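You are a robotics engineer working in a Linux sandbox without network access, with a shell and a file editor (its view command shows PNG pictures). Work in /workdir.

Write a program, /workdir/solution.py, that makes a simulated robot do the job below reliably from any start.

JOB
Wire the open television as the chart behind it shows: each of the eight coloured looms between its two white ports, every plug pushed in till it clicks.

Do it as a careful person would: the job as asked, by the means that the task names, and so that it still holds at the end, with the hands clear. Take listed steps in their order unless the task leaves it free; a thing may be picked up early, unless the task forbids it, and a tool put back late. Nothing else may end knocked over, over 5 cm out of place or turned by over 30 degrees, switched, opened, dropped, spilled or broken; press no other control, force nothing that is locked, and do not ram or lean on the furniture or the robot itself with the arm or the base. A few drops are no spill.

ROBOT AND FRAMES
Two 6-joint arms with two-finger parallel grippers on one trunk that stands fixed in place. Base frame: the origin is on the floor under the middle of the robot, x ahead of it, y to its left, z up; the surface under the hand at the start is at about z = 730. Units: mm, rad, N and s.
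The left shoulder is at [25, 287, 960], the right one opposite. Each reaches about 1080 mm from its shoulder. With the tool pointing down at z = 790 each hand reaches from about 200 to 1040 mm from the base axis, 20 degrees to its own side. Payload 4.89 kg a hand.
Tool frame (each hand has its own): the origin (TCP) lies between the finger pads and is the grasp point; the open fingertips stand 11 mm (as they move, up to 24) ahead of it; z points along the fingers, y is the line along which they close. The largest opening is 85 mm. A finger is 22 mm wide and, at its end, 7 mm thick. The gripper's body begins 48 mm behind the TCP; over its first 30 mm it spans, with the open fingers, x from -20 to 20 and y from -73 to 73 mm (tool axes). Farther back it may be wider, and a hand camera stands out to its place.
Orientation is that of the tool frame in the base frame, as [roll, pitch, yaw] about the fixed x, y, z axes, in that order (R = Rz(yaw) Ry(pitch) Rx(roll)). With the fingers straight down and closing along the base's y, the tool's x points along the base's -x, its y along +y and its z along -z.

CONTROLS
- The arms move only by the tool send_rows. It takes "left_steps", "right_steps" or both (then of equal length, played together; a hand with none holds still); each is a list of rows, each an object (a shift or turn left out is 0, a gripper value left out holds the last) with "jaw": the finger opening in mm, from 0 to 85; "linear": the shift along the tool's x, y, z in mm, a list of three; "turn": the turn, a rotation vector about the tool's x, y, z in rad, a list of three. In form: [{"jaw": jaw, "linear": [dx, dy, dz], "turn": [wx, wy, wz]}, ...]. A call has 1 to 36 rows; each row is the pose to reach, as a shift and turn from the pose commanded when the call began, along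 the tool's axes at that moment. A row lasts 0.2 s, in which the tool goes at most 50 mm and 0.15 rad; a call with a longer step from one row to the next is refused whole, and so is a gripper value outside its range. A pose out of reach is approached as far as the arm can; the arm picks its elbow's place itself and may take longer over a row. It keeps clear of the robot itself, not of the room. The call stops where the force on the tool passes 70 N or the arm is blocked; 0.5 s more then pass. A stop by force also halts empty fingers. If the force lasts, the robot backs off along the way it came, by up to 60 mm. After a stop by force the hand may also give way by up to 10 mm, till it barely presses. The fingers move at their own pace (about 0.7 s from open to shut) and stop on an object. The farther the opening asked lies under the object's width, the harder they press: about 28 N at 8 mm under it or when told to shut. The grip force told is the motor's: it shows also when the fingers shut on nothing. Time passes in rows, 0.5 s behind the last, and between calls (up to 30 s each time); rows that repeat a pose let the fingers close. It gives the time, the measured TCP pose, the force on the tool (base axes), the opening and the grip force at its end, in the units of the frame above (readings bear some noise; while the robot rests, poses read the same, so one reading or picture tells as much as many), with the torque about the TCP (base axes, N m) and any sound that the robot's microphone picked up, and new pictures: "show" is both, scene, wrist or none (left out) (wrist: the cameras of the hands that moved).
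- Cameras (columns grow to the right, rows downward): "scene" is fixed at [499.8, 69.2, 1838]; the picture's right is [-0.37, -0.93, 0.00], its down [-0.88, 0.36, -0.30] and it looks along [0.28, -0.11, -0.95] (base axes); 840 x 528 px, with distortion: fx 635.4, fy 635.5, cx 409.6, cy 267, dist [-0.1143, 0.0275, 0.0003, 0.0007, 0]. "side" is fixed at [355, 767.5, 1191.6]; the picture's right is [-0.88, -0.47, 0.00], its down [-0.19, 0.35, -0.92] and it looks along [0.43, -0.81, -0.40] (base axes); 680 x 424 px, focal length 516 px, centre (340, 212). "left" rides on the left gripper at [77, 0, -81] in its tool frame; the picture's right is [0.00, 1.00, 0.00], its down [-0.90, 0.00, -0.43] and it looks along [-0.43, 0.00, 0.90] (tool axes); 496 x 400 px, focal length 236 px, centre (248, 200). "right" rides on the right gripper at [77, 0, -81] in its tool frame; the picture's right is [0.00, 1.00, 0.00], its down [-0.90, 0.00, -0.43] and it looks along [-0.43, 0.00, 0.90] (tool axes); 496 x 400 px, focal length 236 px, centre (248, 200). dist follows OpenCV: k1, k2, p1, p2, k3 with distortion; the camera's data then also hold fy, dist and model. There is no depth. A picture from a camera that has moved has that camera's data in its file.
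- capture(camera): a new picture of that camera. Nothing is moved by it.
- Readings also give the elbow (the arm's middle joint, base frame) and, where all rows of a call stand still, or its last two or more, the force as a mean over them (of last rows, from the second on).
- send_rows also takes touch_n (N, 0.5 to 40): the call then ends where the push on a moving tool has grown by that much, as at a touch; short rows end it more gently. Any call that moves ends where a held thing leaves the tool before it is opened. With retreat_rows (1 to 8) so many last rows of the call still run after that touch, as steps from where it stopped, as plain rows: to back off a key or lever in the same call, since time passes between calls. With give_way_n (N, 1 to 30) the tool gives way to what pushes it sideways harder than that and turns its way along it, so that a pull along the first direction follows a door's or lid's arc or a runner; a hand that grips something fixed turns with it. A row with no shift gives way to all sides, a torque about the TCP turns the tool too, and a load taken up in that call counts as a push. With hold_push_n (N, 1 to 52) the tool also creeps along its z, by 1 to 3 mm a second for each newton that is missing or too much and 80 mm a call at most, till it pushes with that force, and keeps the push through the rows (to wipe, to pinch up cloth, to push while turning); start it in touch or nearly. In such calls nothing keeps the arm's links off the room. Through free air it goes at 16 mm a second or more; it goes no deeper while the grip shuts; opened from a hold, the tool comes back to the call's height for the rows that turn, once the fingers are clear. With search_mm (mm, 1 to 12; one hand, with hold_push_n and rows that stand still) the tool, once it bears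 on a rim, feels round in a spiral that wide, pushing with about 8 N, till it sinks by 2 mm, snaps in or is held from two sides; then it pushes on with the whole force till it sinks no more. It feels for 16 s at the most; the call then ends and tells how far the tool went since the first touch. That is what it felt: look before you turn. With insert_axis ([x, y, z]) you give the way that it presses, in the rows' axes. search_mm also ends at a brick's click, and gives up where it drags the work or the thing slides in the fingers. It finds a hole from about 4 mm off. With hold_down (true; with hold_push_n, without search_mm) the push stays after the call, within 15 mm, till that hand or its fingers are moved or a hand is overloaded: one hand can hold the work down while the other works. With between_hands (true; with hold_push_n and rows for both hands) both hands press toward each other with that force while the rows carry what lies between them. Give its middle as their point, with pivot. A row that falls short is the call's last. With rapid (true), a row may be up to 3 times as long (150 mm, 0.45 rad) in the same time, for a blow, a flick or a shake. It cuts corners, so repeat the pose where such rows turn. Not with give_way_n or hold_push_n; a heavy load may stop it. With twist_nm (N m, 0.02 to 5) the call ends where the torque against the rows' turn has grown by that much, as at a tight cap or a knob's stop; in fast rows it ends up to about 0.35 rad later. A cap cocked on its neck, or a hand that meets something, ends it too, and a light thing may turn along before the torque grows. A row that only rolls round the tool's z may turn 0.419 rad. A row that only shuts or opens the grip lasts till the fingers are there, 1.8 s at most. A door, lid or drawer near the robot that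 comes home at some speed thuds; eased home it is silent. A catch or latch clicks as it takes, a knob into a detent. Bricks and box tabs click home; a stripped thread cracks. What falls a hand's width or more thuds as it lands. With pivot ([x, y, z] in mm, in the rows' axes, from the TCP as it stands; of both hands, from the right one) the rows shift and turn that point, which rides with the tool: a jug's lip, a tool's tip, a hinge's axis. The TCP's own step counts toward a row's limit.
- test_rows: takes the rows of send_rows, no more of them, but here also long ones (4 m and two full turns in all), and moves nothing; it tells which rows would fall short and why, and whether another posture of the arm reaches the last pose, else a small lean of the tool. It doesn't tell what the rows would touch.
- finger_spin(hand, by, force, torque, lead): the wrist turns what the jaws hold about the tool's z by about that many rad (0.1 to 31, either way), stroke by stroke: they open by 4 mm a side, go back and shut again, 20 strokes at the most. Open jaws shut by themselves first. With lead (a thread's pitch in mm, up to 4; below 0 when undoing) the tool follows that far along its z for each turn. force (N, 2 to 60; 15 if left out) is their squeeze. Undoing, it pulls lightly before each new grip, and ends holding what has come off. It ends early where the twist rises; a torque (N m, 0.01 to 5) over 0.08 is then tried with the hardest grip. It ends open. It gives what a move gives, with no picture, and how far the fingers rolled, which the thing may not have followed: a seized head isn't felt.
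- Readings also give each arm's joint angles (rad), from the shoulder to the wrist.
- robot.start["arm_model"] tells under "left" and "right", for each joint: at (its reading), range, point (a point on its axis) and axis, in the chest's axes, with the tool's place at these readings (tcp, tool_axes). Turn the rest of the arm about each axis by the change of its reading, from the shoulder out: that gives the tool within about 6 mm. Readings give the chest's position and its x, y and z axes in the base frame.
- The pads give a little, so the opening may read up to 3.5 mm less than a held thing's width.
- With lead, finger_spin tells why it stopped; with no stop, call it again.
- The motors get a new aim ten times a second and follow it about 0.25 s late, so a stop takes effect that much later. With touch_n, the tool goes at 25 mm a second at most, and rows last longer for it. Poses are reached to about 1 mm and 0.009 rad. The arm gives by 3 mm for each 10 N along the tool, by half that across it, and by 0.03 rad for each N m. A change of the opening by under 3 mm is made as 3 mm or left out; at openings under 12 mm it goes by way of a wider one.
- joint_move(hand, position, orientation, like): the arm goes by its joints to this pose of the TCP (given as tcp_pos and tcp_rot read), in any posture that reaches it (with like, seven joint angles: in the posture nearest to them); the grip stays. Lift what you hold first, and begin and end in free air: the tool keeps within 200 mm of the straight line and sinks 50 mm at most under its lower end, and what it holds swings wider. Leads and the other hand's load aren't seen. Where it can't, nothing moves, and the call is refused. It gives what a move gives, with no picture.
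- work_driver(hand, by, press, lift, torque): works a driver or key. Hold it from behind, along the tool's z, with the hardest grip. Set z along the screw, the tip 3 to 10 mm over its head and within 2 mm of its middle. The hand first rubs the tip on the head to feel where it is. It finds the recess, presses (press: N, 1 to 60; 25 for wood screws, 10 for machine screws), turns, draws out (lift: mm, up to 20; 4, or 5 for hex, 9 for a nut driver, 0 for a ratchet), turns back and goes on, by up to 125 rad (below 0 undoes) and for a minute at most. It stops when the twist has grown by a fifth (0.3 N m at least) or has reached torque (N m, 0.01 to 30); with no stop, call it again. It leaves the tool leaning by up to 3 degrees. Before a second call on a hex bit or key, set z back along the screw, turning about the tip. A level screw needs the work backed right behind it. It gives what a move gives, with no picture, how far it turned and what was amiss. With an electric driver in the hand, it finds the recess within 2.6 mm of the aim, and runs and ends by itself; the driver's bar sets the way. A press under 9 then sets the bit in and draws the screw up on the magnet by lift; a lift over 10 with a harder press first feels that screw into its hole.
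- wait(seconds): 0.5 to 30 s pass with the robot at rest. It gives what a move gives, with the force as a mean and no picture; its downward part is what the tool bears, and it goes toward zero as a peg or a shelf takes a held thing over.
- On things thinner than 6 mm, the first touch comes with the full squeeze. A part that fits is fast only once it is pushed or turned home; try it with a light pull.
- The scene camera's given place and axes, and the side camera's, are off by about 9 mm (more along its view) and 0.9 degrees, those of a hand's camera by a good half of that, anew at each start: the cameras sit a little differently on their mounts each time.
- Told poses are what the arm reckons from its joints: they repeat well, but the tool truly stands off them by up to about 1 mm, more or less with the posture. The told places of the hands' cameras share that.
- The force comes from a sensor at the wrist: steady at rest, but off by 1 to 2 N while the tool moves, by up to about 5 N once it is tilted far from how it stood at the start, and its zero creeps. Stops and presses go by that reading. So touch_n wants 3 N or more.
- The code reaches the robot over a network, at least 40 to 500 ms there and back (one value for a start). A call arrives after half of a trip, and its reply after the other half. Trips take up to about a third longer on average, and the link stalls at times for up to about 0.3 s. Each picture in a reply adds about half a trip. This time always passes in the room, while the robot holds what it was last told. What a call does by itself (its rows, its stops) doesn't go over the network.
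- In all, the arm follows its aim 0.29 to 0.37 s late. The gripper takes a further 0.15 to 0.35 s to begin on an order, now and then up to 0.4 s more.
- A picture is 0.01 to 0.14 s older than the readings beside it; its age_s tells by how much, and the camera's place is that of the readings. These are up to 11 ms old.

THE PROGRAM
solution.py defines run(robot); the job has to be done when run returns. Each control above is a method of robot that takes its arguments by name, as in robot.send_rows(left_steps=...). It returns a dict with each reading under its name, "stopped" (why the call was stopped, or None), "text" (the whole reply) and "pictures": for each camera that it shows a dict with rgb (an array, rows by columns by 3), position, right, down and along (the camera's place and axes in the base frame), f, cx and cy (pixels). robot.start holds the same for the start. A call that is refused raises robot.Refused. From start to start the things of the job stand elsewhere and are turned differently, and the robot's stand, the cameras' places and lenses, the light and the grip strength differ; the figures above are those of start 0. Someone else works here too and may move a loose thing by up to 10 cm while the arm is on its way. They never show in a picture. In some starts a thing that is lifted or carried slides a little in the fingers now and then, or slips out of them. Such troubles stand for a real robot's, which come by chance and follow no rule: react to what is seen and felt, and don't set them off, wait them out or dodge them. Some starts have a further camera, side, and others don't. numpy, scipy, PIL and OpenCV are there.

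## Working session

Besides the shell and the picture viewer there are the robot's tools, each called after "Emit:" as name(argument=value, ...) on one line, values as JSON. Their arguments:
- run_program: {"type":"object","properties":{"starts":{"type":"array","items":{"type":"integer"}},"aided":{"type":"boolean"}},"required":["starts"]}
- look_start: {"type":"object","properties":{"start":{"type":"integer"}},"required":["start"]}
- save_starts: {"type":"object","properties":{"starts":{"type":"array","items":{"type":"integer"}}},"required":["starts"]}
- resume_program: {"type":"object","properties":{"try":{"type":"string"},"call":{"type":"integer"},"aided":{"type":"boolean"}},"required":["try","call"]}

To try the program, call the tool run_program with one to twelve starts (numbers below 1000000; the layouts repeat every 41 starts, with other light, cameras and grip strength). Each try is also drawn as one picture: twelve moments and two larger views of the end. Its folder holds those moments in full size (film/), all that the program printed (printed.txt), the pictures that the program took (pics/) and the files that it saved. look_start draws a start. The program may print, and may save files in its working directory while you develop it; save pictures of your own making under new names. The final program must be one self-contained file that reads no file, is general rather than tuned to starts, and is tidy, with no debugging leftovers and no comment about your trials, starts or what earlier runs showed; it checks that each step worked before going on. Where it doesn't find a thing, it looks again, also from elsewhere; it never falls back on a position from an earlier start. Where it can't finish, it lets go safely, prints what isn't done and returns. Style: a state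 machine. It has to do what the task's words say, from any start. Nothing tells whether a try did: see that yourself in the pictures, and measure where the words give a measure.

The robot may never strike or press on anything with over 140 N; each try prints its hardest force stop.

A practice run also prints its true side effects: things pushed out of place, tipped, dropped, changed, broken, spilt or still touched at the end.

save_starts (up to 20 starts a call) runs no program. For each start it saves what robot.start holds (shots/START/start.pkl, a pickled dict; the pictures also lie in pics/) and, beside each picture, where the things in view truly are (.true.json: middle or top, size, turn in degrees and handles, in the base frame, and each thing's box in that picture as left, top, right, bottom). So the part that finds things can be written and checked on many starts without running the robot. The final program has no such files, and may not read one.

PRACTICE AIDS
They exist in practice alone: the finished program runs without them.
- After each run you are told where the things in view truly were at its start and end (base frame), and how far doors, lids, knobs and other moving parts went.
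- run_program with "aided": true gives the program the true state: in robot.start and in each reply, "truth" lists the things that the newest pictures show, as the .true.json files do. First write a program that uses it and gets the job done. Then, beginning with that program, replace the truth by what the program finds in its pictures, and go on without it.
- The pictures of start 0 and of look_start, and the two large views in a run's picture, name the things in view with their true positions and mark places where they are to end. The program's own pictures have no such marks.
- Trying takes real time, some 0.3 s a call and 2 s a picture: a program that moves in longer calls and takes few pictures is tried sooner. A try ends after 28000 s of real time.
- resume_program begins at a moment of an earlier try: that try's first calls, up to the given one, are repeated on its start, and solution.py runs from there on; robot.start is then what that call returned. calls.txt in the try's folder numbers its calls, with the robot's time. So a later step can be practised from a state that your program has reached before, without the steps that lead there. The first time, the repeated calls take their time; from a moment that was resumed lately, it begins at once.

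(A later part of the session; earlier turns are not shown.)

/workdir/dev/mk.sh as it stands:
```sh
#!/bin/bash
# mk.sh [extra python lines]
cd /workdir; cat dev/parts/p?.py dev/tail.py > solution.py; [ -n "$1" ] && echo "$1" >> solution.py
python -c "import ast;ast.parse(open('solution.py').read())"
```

```bash
cd /workdir/dev; ls ../runs/026_start47/*.pk | tr '\n' ' ' | sed 's#../runs/026_start47/##g' | cut -c1-900; echo; python replan.py 26 47 150; ./mk.sh "RESUME='/workdir/runs/026_start47/s0150_PLAN.pk'; STOP = lambda w, state: _N['t']>3000"
```

```text
s0026_SURVEY.pk s0037_PLAN.pk s0056_SURVEY.pk s0062_PLAN.pk s0079_SURVEY.pk s0081_PLAN.pk s0100_SURVEY.pk s0106_PLAN.pk s0123_SURVEY.pk s0125_PLAN.pk s0144_SURVEY.pk s0150_PLAN.pk s0163_SURVEY.pk s0165_PLAN.pk s0176_VERIFY.pk s0189_SURVEY.pk s0191_PLAN.pk s0229_SURVEY.pk s0232_PLAN.pk s0264_SURVEY.pk s0267_PLAN.pk s0287_SURVEY.pk s0293_PLAN.pk s0309_SURVEY.pk s0311_PLAN.pk s0330_SURVEY.pk s0336_PLAN.pk s0353_SURVEY.pk s0355_PLAN.pk s0374_SURVEY.pk s0380_PLAN.pk s0397_SURVEY.pk s0399_PLAN.pk s0418_SURVEY.pk s0424_PLAN.pk s0441_SURVEY.pk s0443_PLAN.pk s0462_SURVEY.pk s0468_PLAN.pk s0485_SURVEY.pk s0487_PLAN.pk s0487_VERIFY.pk 

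brown l cord [-58.  101.5 762. ][-134.    0.    0.] tool[-134.   -0.    0.] jaw13 b0.00 gc1.0 -> [ -23.  102. -100.] lay-134 c8.2 1.0s
yellow r plug [  32.3 -456.8  735. ][167.   0.   0.] tool[-11.  19.  -6.] jaw26 b0.41 gc1.3 -> SPK R lay-148 c1.5 0.3s
pink l plug [144.4 397.3 735. ][ 2. -0.  0.] tool[2. 0. 0.] jaw30 b0.70 gc0.0 -> POWER lay58 c4.9 0.3s
red l plug [-132.4  366.3  735. ][153.  -0.   0.] tool[153. -10.   0.] jaw35 b0.62 gc0.2 -> POWER lay34 c1.2 0.4s
orange r plug [  49.7 -312.7  735. ][150.   0.   0.] tool[150.  -0.   0.] jaw30 b0.70 gc0.0 -> MAIN lay-50 c1.7 0.4s
blue r plug [-120.5 -371.9  735. ][-147.   -0.    0.] tool[33. -0.  0.] jaw35 b0.70 gc0.0 -> PANEL lay-160 c0.6 0.4s
```

Emit:
resume_program(try="026_start47", call=150)

```text
start 47: the program ran to its end; ended at 935 s after 266 calls; force stops 0; side effects: none; picture: runs/027_start47/film.png
truly, at the start (base frame, mm): red loom middle [735.0, 257.0, 732.0]; red plug middle [652.0, 301.0, 735.0], turned 62.0 degrees; red plug middle [819.0, 213.0, 735.0], turned -118.0 degrees; orange loom middle [915.0, -425.0, 732.0]; orange plug middle [833.0, -378.0, 735.0], turned 60.0 degrees; orange plug middle [996.0, -472.0, 735.0], turned -120.0 degrees; pink loom middle [835.0, 328.0, 732.0]; pink plug middle [741.0, 325.0, 735.0], turned 92.0 degrees; pink plug middle [929.0, 332.0, 735.0], turned -88.0 degrees; brown loom middle [834.0, 413.0, 732.0]; brown plug middle [753.0, 388.0, 735.0], turned 108.0 degrees; brown plug middle [914.0, 439.0, 735.0], turned -72.0 degrees; blue loom middle [740.0, -383.0, 732.0]; blue plug middle [663.0, -437.0, 735.0], turned 124.0 degrees; blue plug middle [817.0, -329.0, 735.0], turned -58.0 degrees; green loom middle [830.0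, 273.0, 733.0]
truly, at the end (base frame, mm): red loom middle [905.0, -54.0, 766.0]; red plug middle [891.0, 14.0, 773.0], turned 1.0 degrees; red plug middle [891.0, -134.0, 773.0], turned 180.0 degrees; orange loom middle [863.0, -54.0, 766.0]; orange plug middle [853.0, -134.0, 773.0], turned 180.0 degrees; orange plug middle [849.0, 14.0, 773.0], turned 0.0 degrees; pink loom middle [775.0, -31.0, 768.0]; pink plug middle [693.0, -25.0, 773.0], turned 90.0 degrees; pink plug middle [809.0, 14.0, 773.0], turned 0.0 degrees; brown loom middle [746.0, 116.0, 783.0]; brown plug middle [693.0, 122.0, 773.0], turned 90.0 degrees; brown plug middle [787.0, 85.0, 773.0], turned -90.0 degrees; blue loom middle [767.0, -85.0, 767.0]; blue plug middle [815.0, -134.0, 774.0], turned 180.0 degrees; blue plug middle [693.0, -102.0, 773.0], turned 90.0 degrees; green loom middle [742.0, -67.0, 765.0]
seated 16 sim 935s real 804s cpu 32s 159:shift(brown)
```

```bash
cd /workdir/dev; ls ../runs/026_start51/*.pk | tr '\n' ' ' | sed 's#../runs/026_start51/##g' | cut -c1-1200; echo; ./mk.sh "RESUME='/workdir/runs/026_start51/s0333_PLAN.pk'; STOP = lambda w, state: _N['t']>3000"
```

```text
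s0026_SURVEY.pk s0037_PLAN.pk s0055_SURVEY.pk s0061_PLAN.pk s0077_SURVEY.pk s0080_PLAN.pk s0099_SURVEY.pk s0105_PLAN.pk s0122_SURVEY.pk s0124_PLAN.pk s0142_SURVEY.pk s0148_PLAN.pk s0165_SURVEY.pk s0167_PLAN.pk s0186_SURVEY.pk s0192_PLAN.pk s0208_SURVEY.pk s0210_PLAN.pk s0228_SURVEY.pk s0234_PLAN.pk s0250_SURVEY.pk s0252_PLAN.pk s0271_SURVEY.pk s0277_PLAN.pk s0288_SURVEY.pk s0290_PLAN.pk s0306_SURVEY.pk s0308_PLAN.pk s0327_SURVEY.pk s0333_PLAN.pk s0370_SURVEY.pk s0372_PLAN.pk s0376_SURVEY.pk s0378_PLAN.pk s0382_PLAN.pk s0393_SURVEY.pk s0395_PLAN.pk s0403_SURVEY.pk s0405_PLAN.pk s0409_PLAN.pk s0420_SURVEY.pk s0422_PLAN.pk s0435_SURVEY.pk s0437_PLAN.pk s0441_PLAN.pk s0453_SURVEY.pk s0455_PLAN.pk s0459_PLAN.pk s0471_SURVEY.pk s0473_PLAN.pk s0486_SURVEY.pk s0488_PLAN.pk s0492_SURVEY.pk s0494_PLAN.pk s0498_PLAN.pk s0511_SURVEY.pk s0513_PLAN.pk s0517_SURVEY.pk s0519_PLAN.pk s0523_PLAN.pk s0535_SURVEY.pk s0537_PLAN.pk s0557_SURVEY.pk s0563_PLAN.pk s0581_SURVEY.pk s0583_PLAN.pk s0583_VERIFY.pk 
```

Emit:
resume_program(try="026_start51", call=333)

```text
start 51: the program ran to its end; ended at 955 s after 78 calls; force stops 0; side effects: none; picture: runs/028_start51/film.png
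truly, at the start (base frame, mm): red loom middle [864.0, 196.0, 732.0]; red plug middle [770.0, 192.0, 735.0], turned 92.0 degrees; red plug middle [958.0, 199.0, 735.0], turned -88.0 degrees; orange loom middle [777.0, -356.0, 741.0]; orange plug middle [683.0, -354.0, 735.0], turned 87.0 degrees; orange plug middle [871.0, -364.0, 735.0], turned -93.0 degrees; pink loom middle [763.0, 298.0, 734.0]; pink plug middle [669.0, 305.0, 735.0], turned 84.0 degrees; pink plug middle [857.0, 293.0, 738.0], turned -93.0 degrees; brown loom middle [830.0, 371.0, 732.0]; brown plug middle [749.0, 349.0, 735.0], turned 105.0 degrees; brown plug middle [912.0, 393.0, 735.0], turned -75.0 degrees; blue loom middle [828.0, -364.0, 739.0]; blue plug middle [735.0, -347.0, 735.0], turned 82.0 degrees; blue plug middle [921.0, -375.0, 735.0], turned -98.0 degrees; green loom middle [855.0, 295.0, 732.0]
truly, at the end (base frame, mm): red loom middle [904.0, -54.0, 767.0]; red plug middle [891.0, 14.0, 774.0], turned 0.0 degrees; red plug middle [891.0, -134.0, 774.0], turned 180.0 degrees; orange loom middle [859.0, -60.0, 784.0]; orange plug middle [853.0, -134.0, 773.0], turned 180.0 degrees; orange plug middle [849.0, 14.0, 773.0], turned 0.0 degrees; pink loom middle [774.0, -33.0, 766.0]; pink plug middle [809.0, 14.0, 773.0], turned 0.0 degrees; pink plug middle [693.0, -25.0, 773.0], turned 90.0 degrees; brown loom middle [739.0, 105.0, 768.0]; brown plug middle [693.0, 122.0, 773.0], turned 90.0 degrees; brown plug middle [787.0, 85.0, 773.0], turned -90.0 degrees; blue loom middle [773.0, -90.0, 775.0]; blue plug middle [693.0, -102.0, 773.0], turned 90.0 degrees; blue plug middle [815.0, -134.0, 773.0], turned 180.0 degrees; green loom middle [739.0, -69.0, 767.0]
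seated 16 sim 955s real 241s cpu 12s
```

```bash
cd /workdir/dev; ./mk.sh "RESUME='/workdir/runs/026_start51/s0370_SURVEY.pk'; STOP = lambda w, state: _N['t']>3000"
```

```text
(no output)
```

Emit:
resume_program(try="026_start51", call=370)

```text
start 51: the program ran to its end; ended at 1161 s after 119 calls; force stops 0; side effects: none; picture: runs/029_start51/film.png
truly, at the start (base frame, mm): red loom middle [864.0, 196.0, 732.0]; red plug middle [770.0, 192.0, 735.0], turned 92.0 degrees; red plug middle [958.0, 199.0, 735.0], turned -88.0 degrees; orange loom middle [777.0, -356.0, 741.0]; orange plug middle [683.0, -354.0, 735.0], turned 87.0 degrees; orange plug middle [871.0, -364.0, 735.0], turned -93.0 degrees; pink loom middle [763.0, 298.0, 734.0]; pink plug middle [669.0, 305.0, 735.0], turned 84.0 degrees; pink plug middle [857.0, 293.0, 738.0], turned -93.0 degrees; brown loom middle [830.0, 371.0, 732.0]; brown plug middle [749.0, 349.0, 735.0], turned 105.0 degrees; brown plug middle [912.0, 393.0, 735.0], turned -75.0 degrees; blue loom middle [828.0, -364.0, 739.0]; blue plug middle [735.0, -347.0, 735.0], turned 82.0 degrees; blue plug middle [921.0, -375.0, 735.0], turned -98.0 degrees; green loom middle [855.0, 295.0, 732.0]
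truly, at the end (base frame, mm): red loom middle [904.0, -54.0, 767.0]; red plug middle [891.0, 14.0, 774.0], turned 0.0 degrees; red plug middle [891.0, -134.0, 774.0], turned 180.0 degrees; orange loom middle [859.0, -57.0, 785.0]; orange plug middle [853.0, -134.0, 774.0], turned -179.0 degrees; orange plug middle [849.0, 14.0, 773.0], turned 0.0 degrees; pink loom middle [774.0, -33.0, 766.0]; pink plug middle [809.0, 14.0, 773.0], turned 0.0 degrees; pink plug middle [693.0, -25.0, 773.0], turned 90.0 degrees; brown loom middle [739.0, 105.0, 768.0]; brown plug middle [693.0, 122.0, 773.0], turned 90.0 degrees; brown plug middle [787.0, 85.0, 773.0], turned -90.0 degrees; blue loom middle [773.0, -90.0, 775.0]; blue plug middle [693.0, -102.0, 773.0], turned 90.0 degrees; blue plug middle [815.0, -134.0, 773.0], turned 180.0 degrees; green loom middle [739.0, -69.0, 767.0]
seated 16 sim 1161s real 337s cpu 29s 376:INSPECT>PLAN(yellow) 384:GRASP>SURVEY(yellow) 395:GRASP>SURVEY(yellow) 407:shift(yellow)
```

```bash
cd /workdir/runs; for r in 012 013 014 015 016 017 018 019 020 026; do echo -n "$r: "; ls -d ${r}_* | sed 's/.*start//' | awk '{printf "%s(%d) ", $1, $1%41}'; echo; done; df -h /workdir | tail -1; du -sh /workdir/runs
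```

```text
012: 0(0) 
013: 13(13) 14(14) 23(23) 29(29) 4(4) 5(5) 6(6) 7(7) 
014: 29(29) 
015: 10(10) 11(11) 12(12) 15(15) 25(25) 31(31) 33(33) 35(35) 37(37) 38(38) 8(8) 9(9) 
016: 12(12) 16(16) 17(17) 18(18) 19(19) 20(20) 21(21) 22(22) 25(25) 31(31) 35(35) 38(38) 
017: 38(38) 
018: 24(24) 26(26) 27(27) 28(28) 30(30) 32(32) 34(34) 36(36) 53(12) 57(16) 63(22) 72(31) 
019: 39(39) 
020: 123(0) 42(1) 43(2) 46(5) 48(7) 50(9) 52(11) 55(14) 56(15) 64(23) 70(29) 79(38) 
026: 44(3) 45(4) 47(6) 49(8) 51(10) 54(13) 58(17) 59(18) 60(19) 61(20) 62(21) 66(25) 
/dev/vda        252G   12G   70G  15% /
11G	/workdir/runs
```

```bash
cd /workdir/dev; cp -r parts parts_v7; ./mk.sh "STOP = lambda w, state: _N['t']>3000"
```

```text
(no output)
```

Emit:
run_program(starts=[164,83,84,87,89,91,93,96,97,105,111,115], aided=true)

```text
start 164: the program ran to its end; ended at 1012 s after 402 calls; force stops 0; side effects: none; picture: runs/030_start164/film.png
truly, at the start (base frame, mm): red loom middle [734.0, 220.0, 732.0]; red plug middle [643.0, 243.0, 735.0], turned 75.0 degrees; red plug middle [825.0, 196.0, 735.0], turned -105.0 degrees; orange loom middle [709.0, -483.0, 732.0]; orange plug middle [627.0, -438.0, 735.0], turned 61.0 degrees; orange plug middle [792.0, -528.0, 735.0], turned -119.0 degrees; pink loom middle [750.0, 332.0, 732.0]; pink plug middle [657.0, 318.0, 735.0], turned 98.0 degrees; pink plug middle [844.0, 345.0, 735.0], turned -82.0 degrees; brown loom middle [828.0, 402.0, 732.0]; brown plug middle [745.0, 387.0, 735.0], turned 100.0 degrees; brown plug middle [911.0, 417.0, 735.0], turned -80.0 degrees; blue loom middle [920.0, -361.0, 732.0]; blue plug middle [836.0, -319.0, 735.0], turned 65.0 degrees; blue plug middle [1003.0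, -405.0, 735.0], turned -118.0 degrees; green loom middle [867.0, 303.0, 732.0]
truly, at the end (base frame, mm): red loom middle [905.0, -54.0, 766.0]; red plug middle [891.0, 14.0, 773.0], turned 0.0 degrees; red plug middle [891.0, -134.0, 773.0], turned 180.0 degrees; orange loom middle [864.0, -54.0, 766.0]; orange plug middle [853.0, -134.0, 774.0], turned 180.0 degrees; orange plug middle [849.0, 14.0, 773.0], turned -1.0 degrees; pink loom middle [775.0, -31.0, 767.0]; pink plug middle [693.0, -25.0, 773.0], turned 90.0 degrees; pink plug middle [809.0, 14.0, 773.0], turned 0.0 degrees; brown loom middle [745.0, 123.0, 767.0]; brown plug middle [693.0, 122.0, 774.0], turned 90.0 degrees; brown plug middle [787.0, 85.0, 773.0], turned -90.0 degrees; blue loom middle [767.0, -85.0, 767.0]; blue plug middle [693.0, -102.0, 773.0], turned 90.0 degrees; blue plug middle [815.0, -134.0, 773.0], turned 180.0 degrees; green loom middle [741.0, -68.0, 766.0]
seated 16 sim 1012s real 1296s cpu 63s

start 83: the program ran to its end; ended at 1075 s after 418 calls; force stops 0; side effects: none; picture: runs/030_start83/film.png
truly, at the start (base frame, mm): red loom middle [748.0, 194.0, 732.0]; red plug middle [656.0, 175.0, 735.0], turned 101.0 degrees; red plug middle [840.0, 213.0, 735.0], turned -79.0 degrees; orange loom middle [772.0, -421.0, 732.0]; orange plug middle [702.0, -482.0, 735.0], turned 136.0 degrees; orange plug middle [852.0, -369.0, 735.0], turned -63.0 degrees; pink loom middle [832.0, 237.0, 732.0]; pink plug middle [738.0, 245.0, 735.0], turned 85.0 degrees; pink plug middle [925.0, 229.0, 735.0], turned -95.0 degrees; brown loom middle [719.0, 364.0, 732.0]; brown plug middle [639.0, 335.0, 735.0], turned 110.0 degrees; brown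 plug middle [798.0, 392.0, 735.0], turned -70.0 degrees; blue loom middle [840.0, -362.0, 737.0]; blue plug middle [746.0, -368.0, 735.0], turned 92.0 degrees; blue plug middle [934.0, -360.0, 735.0], turned -88.0 degrees; green loom middle [813.0, 258.0, 732.0]
truly, at the end (base frame, mm): red loom middle [904.0, -54.0, 767.0]; red plug middle [891.0, -134.0, 774.0], turned 180.0 degrees; red plug middle [891.0, 14.0, 773.0], turned 0.0 degrees; orange loom middle [863.0, -54.0, 767.0]; orange plug middle [849.0, 14.0, 773.0], turned -1.0 degrees; orange plug middle [853.0, -134.0, 774.0], turned 180.0 degrees; pink loom middle [775.0, -31.0, 768.0]; pink plug middle [693.0, -25.0, 773.0], turned 90.0 degrees; pink plug middle [809.0, 14.0, 774.0], turned 0.0 degrees; brown loom middle [744.0, 123.0, 767.0]; brown plug middle [787.0, 85.0, 773.0], turned -91.0 degrees; brown plug middle [693.0, 122.0, 774.0], turned 90.0 degrees; blue loom middle [769.0, -85.0, 771.0]; blue plug middle [693.0, -102.0, 773.0], turned 90.0 degrees; blue plug middle [815.0, -134.0, 774.0], turned 180.0 degrees; green loom middle [742.0, -67.0, 765.0]
seated 16 sim 1075s real 1355s cpu 69s 150:PLAN>SURVEY(brown) 288:INSERT>ALIGN(red)

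start 84: the program ran to its end; ended at 1156 s after 454 calls; force stops 0; side effects: none; picture: runs/030_start84/film.png
truly, at the start (base frame, mm): red loom middle [837.0, 204.0, 732.0]; red plug middle [743.0, 214.0, 735.0], turned 83.0 degrees; red plug middle [930.0, 192.0, 735.0], turned -97.0 degrees; orange loom middle [883.0, -441.0, 732.0]; orange plug middle [790.0, -452.0, 735.0], turned 97.0 degrees; orange plug middle [977.0, -429.0, 735.0], turned -83.0 degrees; pink loom middle [720.0, 316.0, 732.0]; pink plug middle [629.0, 293.0, 735.0], turned 105.0 degrees; pink plug middle [811.0, 340.0, 735.0], turned -75.0 degrees; brown loom middle [882.0, 395.0, 732.0]; brown plug middle [799.0, 405.0, 735.0], turned 83.0 degrees; brown plug middle [966.0, 385.0, 735.0], turned -97.0 degrees; blue loom middle [732.0, -355.0, 732.0]; blue plug middle [639.0, -337.0, 735.0], turned 79.0 degrees; blue plug middle [824.0, -373.0, 735.0], turned -101.0 degrees; green loom middle [859.0, 278.0, 732.0]
truly, at the end (base frame, mm): red loom middle [905.0, -54.0, 766.0]; red plug middle [891.0, 14.0, 773.0], turned 0.0 degrees; red plug middle [891.0, -134.0, 773.0], turned 180.0 degrees; orange loom middle [865.0, -53.0, 767.0]; orange plug middle [849.0, 14.0, 774.0], turned 0.0 degrees; orange plug middle [853.0, -134.0, 774.0], turned 180.0 degrees; pink loom middle [775.0, -31.0, 767.0]; pink plug middle [809.0, 14.0, 773.0], turned 0.0 degrees; pink plug middle [693.0, -25.0, 773.0], turned 90.0 degrees; brown loom middle [745.0, 123.0, 767.0]; brown plug middle [787.0, 85.0, 773.0], turned -90.0 degrees; brown plug middle [693.0, 122.0, 774.0], turned 90.0 degrees; blue loom middle [767.0, -85.0, 767.0]; blue plug middle [693.0,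 -102.0, 773.0], turned 90.0 degrees; blue plug middle [815.0, -134.0, 774.0], turned 180.0 degrees; green loom middle [740.0, -68.0, 765.0]
seated 16 sim 1156s real 1469s cpu 79s 81:INSPECT>SURVEY(purple) 85:INSPECT>SURVEY(purple) 98:shift(purple) 140:shift(purple) 209:INSPECT>SURVEY(yellow) 388:INSERT>ALIGN(orange)

start 87: the program ran to its end; ended at 1185 s after 434 calls; force stops 0; side effects: none; picture: runs/030_start87/film.png
truly, at the start (base frame, mm): red loom middle [822.0, 99.0, 732.0]; red plug middle [730.0, 122.0, 735.0], turned 76.0 degrees; red plug middle [913.0, 76.0, 735.0], turned -104.0 degrees; orange loom middle [711.0, -453.0, 732.0]; orange plug middle [618.0, -438.0, 735.0], turned 81.0 degrees; orange plug middle [804.0, -467.0, 735.0], turned -99.0 degrees; pink loom middle [761.0, 105.0, 734.0]; pink plug middle [670.0, 82.0, 735.0], turned 104.0 degrees; pink plug middle [852.0, 129.0, 735.0], turned -76.0 degrees; brown loom middle [915.0, 177.0, 732.0]; brown plug middle [830.0, 178.0, 735.0], turned 89.0 degrees; brown plug middle [999.0, 176.0, 735.0], turned -91.0 degrees; blue loom middle [798.0, -438.0, 732.0]; blue plug middle [704.0, -428.0, 735.0], turned 84.0 degrees; blue plug middle [892.0, -447.0, 735.0], turned -96.0 degrees; green loom middle [842.0, 203.0, 732.0]
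truly, at the end (base frame, mm): red loom middle [905.0, -154.0, 767.0]; red plug middle [891.0, -86.0, 773.0], turned 0.0 degrees; red plug middle [891.0, -234.0, 774.0], turned -180.0 degrees; orange loom middle [865.0, -154.0, 767.0]; orange plug middle [853.0, -234.0, 773.0], turned 180.0 degrees; orange plug middle [849.0, -86.0, 774.0], turned 0.0 degrees; pink loom middle [775.0, -131.0, 767.0]; pink plug middle [809.0, -86.0, 774.0], turned 0.0 degrees; pink plug middle [693.0, -125.0, 773.0], turned 90.0 degrees; brown loom middle [726.0, 16.0, 768.0]; brown plug middle [787.0, -15.0, 773.0], turned -91.0 degrees; brown plug middle [693.0, 22.0, 774.0], turned 90.0 degrees; blue loom middle [767.0, -185.0, 767.0]; blue plug middle [693.0, -202.0, 773.0], turned 90.0 degrees; blue plug middle [815.0, -234.0, 773.0], turned 180.0 degrees; green loom middle [739.0, -169.0, 766.0]
seated 16 sim 1185s real 1441s cpu 70s 118:shift(purple) 217:PLAN>SURVEY(yellow)

start 89: the program ran to its end; ended at 1059 s after 445 calls; force stops 0; side effects: none; picture: runs/030_start89/film.png
truly, at the start (base frame, mm): red loom middle [860.0, 160.0, 732.0]; red plug middle [766.0, 160.0, 735.0], turned 90.0 degrees; red plug middle [954.0, 160.0, 735.0], turned -90.0 degrees; orange loom middle [853.0, -488.0, 732.0]; orange plug middle [763.0, -459.0, 735.0], turned 74.0 degrees; orange plug middle [944.0, -511.0, 735.0], turned -106.0 degrees; pink loom middle [965.0, 187.0, 732.0]; pink plug middle [871.0, 177.0, 735.0], turned 96.0 degrees; pink plug middle [1058.0, 196.0, 735.0], turned -84.0 degrees; brown loom middle [852.0, 337.0, 732.0]; brown plug middle [774.0, 304.0, 735.0], turned 113.0 degrees; brown plug middle [930.0, 370.0, 735.0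], turned -67.0 degrees; blue loom middle [866.0, -389.0, 732.0]; blue plug middle [777.0, -418.0, 735.0], turned 108.0 degrees; blue plug middle [956.0, -360.0, 735.0], turned -72.0 degrees; green loom middle [825.0, 257.0, 732.0]
truly, at the end (base frame, mm): red loom middle [954.0, -104.0, 767.0]; red plug middle [941.0, -184.0, 774.0], turned -180.0 degrees; red plug middle [941.0, -36.0, 774.0], turned 0.0 degrees; orange loom middle [899.0, -110.0, 766.0]; orange plug middle [899.0, -36.0, 773.0], turned 0.0 degrees; orange plug middle [903.0, -184.0, 773.0], turned -180.0 degrees; pink loom middle [825.0, -81.0, 767.0]; pink plug middle [743.0, -75.0, 773.0], turned 90.0 degrees; pink plug middle [859.0, -36.0, 773.0], turned 0.0 degrees; brown loom middle [795.0, 73.0, 767.0]; brown plug middle [743.0, 72.0, 773.0], turned 90.0 degrees; brown plug middle [837.0, 35.0, 773.0], turned -90.0 degrees; blue loom middle [817.0, -135.0, 767.0]; blue plug middle [865.0, -184.0, 773.0], turned 180.0 degrees; blue plug middle [743.0, -152.0, 773.0], turned 90.0 degrees; green loom middle [790.0, -118.0, 766.0]
seated 16 sim 1058s real 1346s cpu 85s 117:shift(purple) 287:shift(red)

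start 91: the program ran to its end; ended at 2303 s after 1021 calls; force stops 0; side effects: none; picture: runs/030_start91/film.png
truly, at the start (base frame, mm): red loom middle [838.0, 196.0, 734.0]; red plug middle [745.0, 183.0, 735.0], turned 95.0 degrees; red plug middle [932.0, 209.0, 735.0], turned -83.0 degrees; orange loom middle [869.0, -482.0, 732.0]; orange plug middle [775.0, -491.0, 735.0], turned 95.0 degrees; orange plug middle [962.0, -473.0, 735.0], turned -85.0 degrees; pink loom middle [904.0, 255.0, 732.0]; pink plug middle [812.0, 276.0, 735.0], turned 78.0 degrees; pink plug middle [995.0, 235.0, 735.0], turned -102.0 degrees; brown loom middle [842.0, 310.0, 732.0]; brown plug middle [757.0, 306.0, 735.0], turned 93.0 degrees; brown plug middle [926.0, 314.0, 735.0], turned -87.0 degrees; blue loom middle [765.0, -412.0, 732.0]; blue plug middle [672.0, -427.0, 735.0], turned 99.0 degrees; blue plug middle [858.0, -398.0, 735.0], turned -81.0 degrees; green loom middle [910.0, 184.0, 732.0]
truly, at the end (base frame, mm): red loom middle [909.0, -111.0, 771.0]; red plug middle [875.0, -178.0, 772.0], turned 123.0 degrees; red plug middle [941.0, -36.0, 773.0], turned 179.0 degrees; orange loom middle [920.0, -85.0, 778.0]; orange plug middle [899.0, -36.0, 774.0], turned -1.0 degrees; orange plug middle [924.0, -140.0, 771.0], turned -42.0 degrees; pink loom middle [825.0, -80.0, 767.0]; pink plug middle [743.0, -75.0, 773.0], turned 91.0 degrees; pink plug middle [859.0, -36.0, 773.0], turned 0.0 degrees; brown loom middle [791.0, 58.0, 768.0]; brown plug middle [743.0, 72.0, 773.0], turned 91.0 degrees; brown plug middle [837.0, 35.0, 773.0], turned -90.0 degrees; blue loom middle [810.0, -124.0, 784.0]; blue plug middle [743.0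, -152.0, 773.0], turned 90.0 degrees; blue plug middle [861.0, -129.0, 770.0], turned -175.0 degrees; green loom middle [795.0, -115.0, 765.0]
Not done: the red loom is not plugged into MAIN.
Not done: the orange loom is not plugged into MAIN.
Not done: the blue loom is not plugged into MAIN.
seated 13 sim 2303s real 3357s cpu 393s 50:shift(red) 185:shift(brown) 219:shift(yellow) 247:INSERT>ALIGN(yellow) 297:INSERT>ALIGN(pink) 340:shift(red) 354:GRASP>TURN_OVER(red) 364:INSPECT>PLAN(red) 373:GRASP>TURN_OVER(red) 400:INSERT>ALIGN(red) 412:INSPECT>SURVEY(red) 418:INSPECT>PLAN(red) 427:shift(red) 431:PLAN>SURVEY(red) 443:INSPECT>PLAN(red) 447:INSPECT>PLAN(red) 455:GRASP>SURVEY(red) 457:PLAN>SURVEY(red) 498:shift(red) 506:INSPECT>PLAN(red) 510:INSPECT>SURVEY(red) 520:GRASP>SURVEY(red) 526:INSPECT>SURVEY(red) 532:INSPECT>PLAN(red) 537:INSPECT>SURVEY(red) 543:INSPECT>PLAN(red) 623:ALIGN>PUT_DOWN(blue) 633:INSPECT>PLAN(blue) 645:ALIGN>PUT_DOWN(blue) 661:CARRY>PUT_DOWN(blue) 671:INSPECT>PLAN(blue) 681:CARRY>PUT_DOWN(blue) 691:INSPECT>SURVEY(blue) 697:INSPECT>SURVEY(blue) 707:GRASP>SURVEY(blue) 713:INSPECT>SURVEY(blue) 728:ALIGN>PUT_DOWN(blue) 738:INSPECT>SURVEY(blue) 744:INSPECT>SURV

start 93: the program ran to its end; ended at 1384 s after 501 calls; force stops 0; side effects: none; picture: runs/030_start93/film.png
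truly, at the start (base frame, mm): red loom middle [958.0, 136.0, 732.0]; red plug middle [871.0, 98.0, 735.0], turned 113.0 degrees; red plug middle [1044.0, 172.0, 735.0], turned -67.0 degrees; orange loom middle [824.0, -549.0, 732.0]; orange plug middle [732.0, -528.0, 735.0], turned 77.0 degrees; orange plug middle [915.0, -570.0, 735.0], turned -103.0 degrees; pink loom middle [808.0, 225.0, 732.0]; pink plug middle [716.0, 205.0, 735.0], turned 102.0 degrees; pink plug middle [900.0, 245.0, 735.0], turned -78.0 degrees; brown loom middle [966.0, 301.0, 732.0]; brown plug middle [884.0, 323.0, 735.0], turned 75.0 degrees; brown plug middle [1047.0, 278.0, 735.0], turned -105.0 degrees; blue loom middle [907.0, -455.0, 732.0]; blue plug middle [813.0, -466.0, 735.0], turned 97.0 degrees; blue plug middle [1000.0, -444.0, 735.0], turned -83.0 degrees; green loom middle [824.0, 152.0, 732.0]
truly, at the end (base frame, mm): red loom middle [955.0, -155.0, 767.0]; red plug middle [941.0, -234.0, 773.0], turned 180.0 degrees; red plug middle [941.0, -86.0, 773.0], turned 2.0 degrees; orange loom middle [914.0, -154.0, 766.0]; orange plug middle [903.0, -234.0, 773.0], turned 180.0 degrees; orange plug middle [899.0, -86.0, 773.0], turned 0.0 degrees; pink loom middle [825.0, -131.0, 767.0]; pink plug middle [859.0, -86.0, 773.0], turned 0.0 degrees; pink plug middle [743.0, -125.0, 773.0], turned 89.0 degrees; brown loom middle [793.0, 23.0, 767.0]; brown plug middle [837.0, -15.0, 773.0], turned -90.0 degrees; brown plug middle [743.0, 22.0, 774.0], turned 89.0 degrees; blue loom middle [816.0, -185.0, 767.0]; blue plug middle [865.0, -234.0, 773.0], turned 180.0 degrees; blue plug middle [743.0, -202.0, 773.0], turned 90.0 degrees; green loom middle [790.0, -168.0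, 765.0]
seated 16 sim 1384s real 1633s cpu 84s 85:INSERT>ALIGN(green) 187:INSPECT>PLAN(yellow) 197:shift(yellow) 305:shift(red) 325:shift(red) 345:shift(red)

start 96: the program ran to its end; ended at 1270 s after 514 calls; force stops 0; side effects: none; picture: runs/030_start96/film.png
truly, at the start (base frame, mm): red loom middle [892.0, 155.0, 732.0]; red plug middle [803.0, 185.0, 735.0], turned 71.0 degrees; red plug middle [981.0, 124.0, 735.0], turned -109.0 degrees; orange loom middle [792.0, -450.0, 736.0]; orange plug middle [701.0, -423.0, 735.0], turned 73.0 degrees; orange plug middle [882.0, -477.0, 735.0], turned -107.0 degrees; pink loom middle [744.0, 283.0, 734.0]; pink plug middle [684.0, 351.0, 735.0], turned 53.0 degrees; pink plug middle [773.0, 195.0, 735.0], turned -177.0 degrees; brown loom middle [760.0, 271.0, 733.0]; brown plug middle [684.0, 233.0, 735.0], turned 116.0 degrees; brown plug middle [835.0, 308.0, 735.0], turned -64.0 degrees; blue loom middle [799.0, -398.0, 732.0]; blue plug middle [708.0, -373.0, 735.0], turned 75.0 degrees; blue plug middle [889.0, -423.0, 735.0], turned -105.0 degrees; green loom middle [843.0, 257.0, 733.0]
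truly, at the end (base frame, mm): red loom middle [960.0, -104.0, 766.0]; red plug middle [941.0, -184.0, 773.0], turned 179.0 degrees; red plug middle [941.0, -36.0, 774.0], turned 0.0 degrees; orange loom middle [916.0, -104.0, 768.0]; orange plug middle [899.0, -36.0, 774.0], turned 0.0 degrees; orange plug middle [903.0, -184.0, 773.0], turned 180.0 degrees; pink loom middle [823.0, -81.0, 766.0]; pink plug middle [859.0, -36.0, 773.0], turned 0.0 degrees; pink plug middle [743.0, -75.0, 773.0], turned 90.0 degrees; brown loom middle [791.0, 39.0, 770.0]; brown plug middle [837.0, 35.0, 774.0], turned -90.0 degrees; brown plug middle [743.0, 72.0, 773.0], turned 91.0 degrees; blue loom middle [817.0, -135.0, 767.0]; blue plug middle [743.0, -152.0, 773.0], turned 90.0 degrees; blue plug middle [865.0, -184.0, 774.0], turned 180.0 degrees; green loom middle [787.0, -119.0, 767.0]
seated 16 sim 1270s real 1671s cpu 110s 178:INSPECT>PLAN(brown) 187:shift(brown) 202:INSPECT>PLAN(brown) 210:GRASP>TURN_OVER(brown) 210:TURN_OVER>CARRY(brown) 213:shift(brown) 240:INSERT>ALIGN(brown) 365:shift(red) 386:shift(red) 434:shift(red)

start 97: the program ran to its end; ended at 1292 s after 502 calls; force stops 0; side effects: none; picture: runs/030_start97/film.png
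truly, at the start (base frame, mm): red loom middle [952.0, 135.0, 732.0]; red plug middle [858.0, 125.0, 735.0], turned 96.0 degrees; red plug middle [1045.0, 145.0, 735.0], turned -84.0 degrees; orange loom middle [774.0, -532.0, 732.0]; orange plug middle [683.0, -555.0, 735.0], turned 105.0 degrees; orange plug middle [865.0, -507.0, 735.0], turned -75.0 degrees; pink loom middle [830.0, 215.0, 733.0]; pink plug middle [740.0, 190.0, 737.0], turned 105.0 degrees; pink plug middle [921.0, 242.0, 735.0], turned -74.0 degrees; brown loom middle [795.0, 366.0, 732.0]; brown plug middle [729.0, 314.0, 735.0], turned 128.0 degrees; brown plug middle [862.0, 417.0, 735.0], turned -52.0 degrees; blue loom middle [945.0, -378.0, 732.0]; blue plug middle [852.0, -393.0, 735.0], turned 99.0 degrees; blue plug middle [1038.0, -363.0, 735.0], turned -81.0 degrees; green loom middle [806.0, 184.0, 732.0]
truly, at the end (base frame, mm): red loom middle [927.0, -115.0, 771.0]; red plug middle [941.0, -184.0, 774.0], turned 178.0 degrees; red plug middle [941.0, -36.0, 773.0], turned 0.0 degrees; orange loom middle [908.0, -106.0, 766.0]; orange plug middle [899.0, -36.0, 774.0], turned 0.0 degrees; orange plug middle [903.0, -184.0, 773.0], turned -179.0 degrees; pink loom middle [823.0, -83.0, 766.0]; pink plug middle [743.0, -75.0, 773.0], turned 90.0 degrees; pink plug middle [859.0, -37.0, 773.0], turned 2.0 degrees; brown loom middle [789.0, 54.0, 768.0]; brown plug middle [743.0, 72.0, 773.0], turned 90.0 degrees; brown plug middle [837.0, 35.0, 774.0], turned -90.0 degrees; blue loom middle [817.0, -135.0, 767.0]; blue plug middle [865.0, -184.0, 774.0], turned 180.0 degrees; blue plug middle [743.0, -152.0, 773.0], turned 90.0 degrees; green loom middle [792.0, -117.0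, 766.0]
seated 16 sim 1292s real 1673s cpu 89s 211:shift(brown) 257:INSERT>ALIGN(yellow) 298:GRASP>SURVEY(red) 315:shift(red) 364:shift(red) 378:CARRY>PUT_DOWN(red)

start 105: the program ran to its end; ended at 1110 s after 466 calls; force stops 0; side effects: none; picture: runs/030_start105/film.png
truly, at the start (base frame, mm): red loom middle [882.0, 88.0, 732.0]; red plug middle [789.0, 101.0, 735.0], turned 82.0 degrees; red plug middle [975.0, 75.0, 735.0], turned -98.0 degrees; orange loom middle [805.0, -496.0, 732.0]; orange plug middle [713.0, -518.0, 735.0], turned 103.0 degrees; orange plug middle [896.0, -474.0, 735.0], turned -77.0 degrees; pink loom middle [934.0, 202.0, 734.0]; pink plug middle [845.0, 231.0, 735.0], turned 73.0 degrees; pink plug middle [1023.0, 172.0, 735.0], turned -108.0 degrees; brown loom middle [963.0, 294.0, 732.0]; brown plug middle [880.0, 308.0, 735.0], turned 81.0 degrees; brown plug middle [1046.0, 280.0, 735.0], turned -99.0 degrees; blue loom middle [797.0, -412.0, 732.0]; blue plug middle [702.0, -413.0, 735.0], turned 91.0 degrees; blue plug middle [891.0, -411.0, 735.0], turned -89.0 degrees; green loom middle [930.0, 199.0, 732.0]
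truly, at the end (base frame, mm): red loom middle [955.0, -155.0, 767.0]; red plug middle [941.0, -234.0, 773.0], turned 180.0 degrees; red plug middle [941.0, -86.0, 773.0], turned 0.0 degrees; orange loom middle [915.0, -154.0, 767.0]; orange plug middle [903.0, -234.0, 774.0], turned 180.0 degrees; orange plug middle [899.0, -86.0, 773.0], turned 0.0 degrees; pink loom middle [821.0, -122.0, 767.0]; pink plug middle [743.0, -125.0, 773.0], turned 91.0 degrees; pink plug middle [859.0, -86.0, 773.0], turned 1.0 degrees; brown loom middle [773.0, 10.0, 769.0]; brown plug middle [837.0, -15.0, 773.0], turned -90.0 degrees; brown plug middle [743.0, 22.0, 774.0], turned 90.0 degrees; blue loom middle [817.0, -185.0, 767.0]; blue plug middle [743.0, -202.0, 773.0], turned 90.0 degrees; blue plug middle [865.0, -234.0, 774.0], turned 180.0 degrees; green loom middle [791.0, -167.0, 766.0]
seated 16 sim 1110s real 1474s cpu 69s 165:shift(purple) 245:shift(yellow) 362:INSERT>ALIGN(orange) 402:shift(blue)

start 111: the program ran to its end; ended at 977 s after 411 calls; force stops 0; side effects: none; picture: runs/030_start111/film.png
truly, at the start (base frame, mm): red loom middle [725.0, 17.0, 732.0]; red plug middle [631.0, 20.0, 735.0], turned 88.0 degrees; red plug middle [819.0, 14.0, 735.0], turned -92.0 degrees; orange loom middle [910.0, -538.0, 733.0]; orange plug middle [825.0, -578.0, 737.0], turned 116.0 degrees; orange plug middle [995.0, -498.0, 735.0], turned -66.0 degrees; pink loom middle [863.0, 90.0, 732.0]; pink plug middle [769.0, 97.0, 735.0], turned 86.0 degrees; pink plug middle [957.0, 84.0, 735.0], turned -94.0 degrees; brown loom middle [777.0, 187.0, 732.0]; brown plug middle [697.0, 160.0, 735.0], turned 108.0 degrees; brown plug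 middle [857.0, 213.0, 735.0], turned -72.0 degrees; blue loom middle [808.0, -533.0, 732.0]; blue plug middle [715.0, -547.0, 735.0], turned 99.0 degrees; blue plug middle [901.0, -519.0, 735.0], turned -81.0 degrees; green loom middle [801.0, 56.0, 732.0]
truly, at the end (base frame, mm): red loom middle [904.0, -254.0, 767.0]; red plug middle [891.0, -334.0, 774.0], turned -180.0 degrees; red plug middle [891.0, -186.0, 773.0], turned 1.0 degrees; orange loom middle [865.0, -254.0, 766.0]; orange plug middle [853.0, -334.0, 773.0], turned 178.0 degrees; orange plug middle [849.0, -186.0, 773.0], turned 1.0 degrees; pink loom middle [775.0, -232.0, 767.0]; pink plug middle [693.0, -225.0, 773.0], turned 90.0 degrees; pink plug middle [809.0, -186.0, 773.0], turned 1.0 degrees; brown loom middle [744.0, -77.0, 767.0]; brown plug middle [693.0, -78.0, 773.0], turned 90.0 degrees; brown plug middle [787.0, -115.0, 773.0], turned -90.0 degrees; blue loom middle [767.0, -285.0, 767.0]; blue plug middle [815.0, -334.0, 774.0], turned 179.0 degrees; blue plug middle [693.0, -302.0, 773.0], turned 90.0 degrees; green loom middle [739.0, -269.0, 766.0]
seated 16 sim 976s real 1305s cpu 63s 192:INSERT>ALIGN(brown)

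start 115: the program ran to its end; ended at 1200 s after 500 calls; force stops 0; side effects: none; picture: runs/030_start115/film.png
truly, at the start (base frame, mm): red loom middle [855.0, 224.0, 734.0]; red plug middle [762.0, 207.0, 735.0], turned 99.0 degrees; red plug middle [947.0, 240.0, 735.0], turned -81.0 degrees; orange loom middle [913.0, -476.0, 732.0]; orange plug middle [826.0, -440.0, 735.0], turned 68.0 degrees; orange plug middle [1000.0, -511.0, 735.0], turned -112.0 degrees; pink loom middle [721.0, 258.0, 737.0]; pink plug middle [635.0, 222.0, 735.0], turned 112.0 degrees; pink plug middle [808.0, 294.0, 735.0], turned -67.0 degrees; brown loom middle [797.0, 410.0, 732.0]; brown plug middle [723.0, 451.0, 735.0], turned 61.0 degrees; brown plug middle [871.0, 369.0, 735.0], turned -119.0 degrees; blue loom middle [851.0, -363.0, 732.0]; blue plug middle [769.0, -317.0, 735.0], turned 61.0 degrees; blue plug middle [933.0, -409.0, 735.0], turned -119.0 degrees; green loom middle [868.0, 229.0, 732.0]
truly, at the end (base frame, mm): red loom middle [905.0, -54.0, 766.0]; red plug middle [891.0, 14.0, 773.0], turned 0.0 degrees; red plug middle [891.0, -134.0, 774.0], turned 180.0 degrees; orange loom middle [863.0, -54.0, 766.0]; orange plug middle [853.0, -134.0, 773.0], turned 180.0 degrees; orange plug middle [849.0, 14.0, 773.0], turned 0.0 degrees; pink loom middle [774.0, -33.0, 768.0]; pink plug middle [809.0, 14.0, 773.0], turned 1.0 degrees; pink plug middle [693.0, -25.0, 773.0], turned 90.0 degrees; brown loom middle [737.0, 103.0, 769.0]; brown plug middle [787.0, 85.0, 773.0], turned -90.0 degrees; brown plug middle [693.0, 122.0, 773.0], turned 90.0 degrees; blue loom middle [768.0, -85.0, 768.0]; blue plug middle [693.0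, -102.0, 773.0], turned 90.0 degrees; blue plug middle [815.0, -134.0, 774.0], turned 180.0 degrees; green loom middle [739.0, -68.0, 769.0]
seated 16 sim 1200s real 1564s cpu 72s 81:INSERT>ALIGN(pink) 215:shift(purple) 264:PLAN>SURVEY(brown) 284:shift(brown) 329:INSERT>ALIGN(yellow) 337:INSERT>ALIGN(yellow) 345:INSERT>PUT_DOWN(yellow)
```

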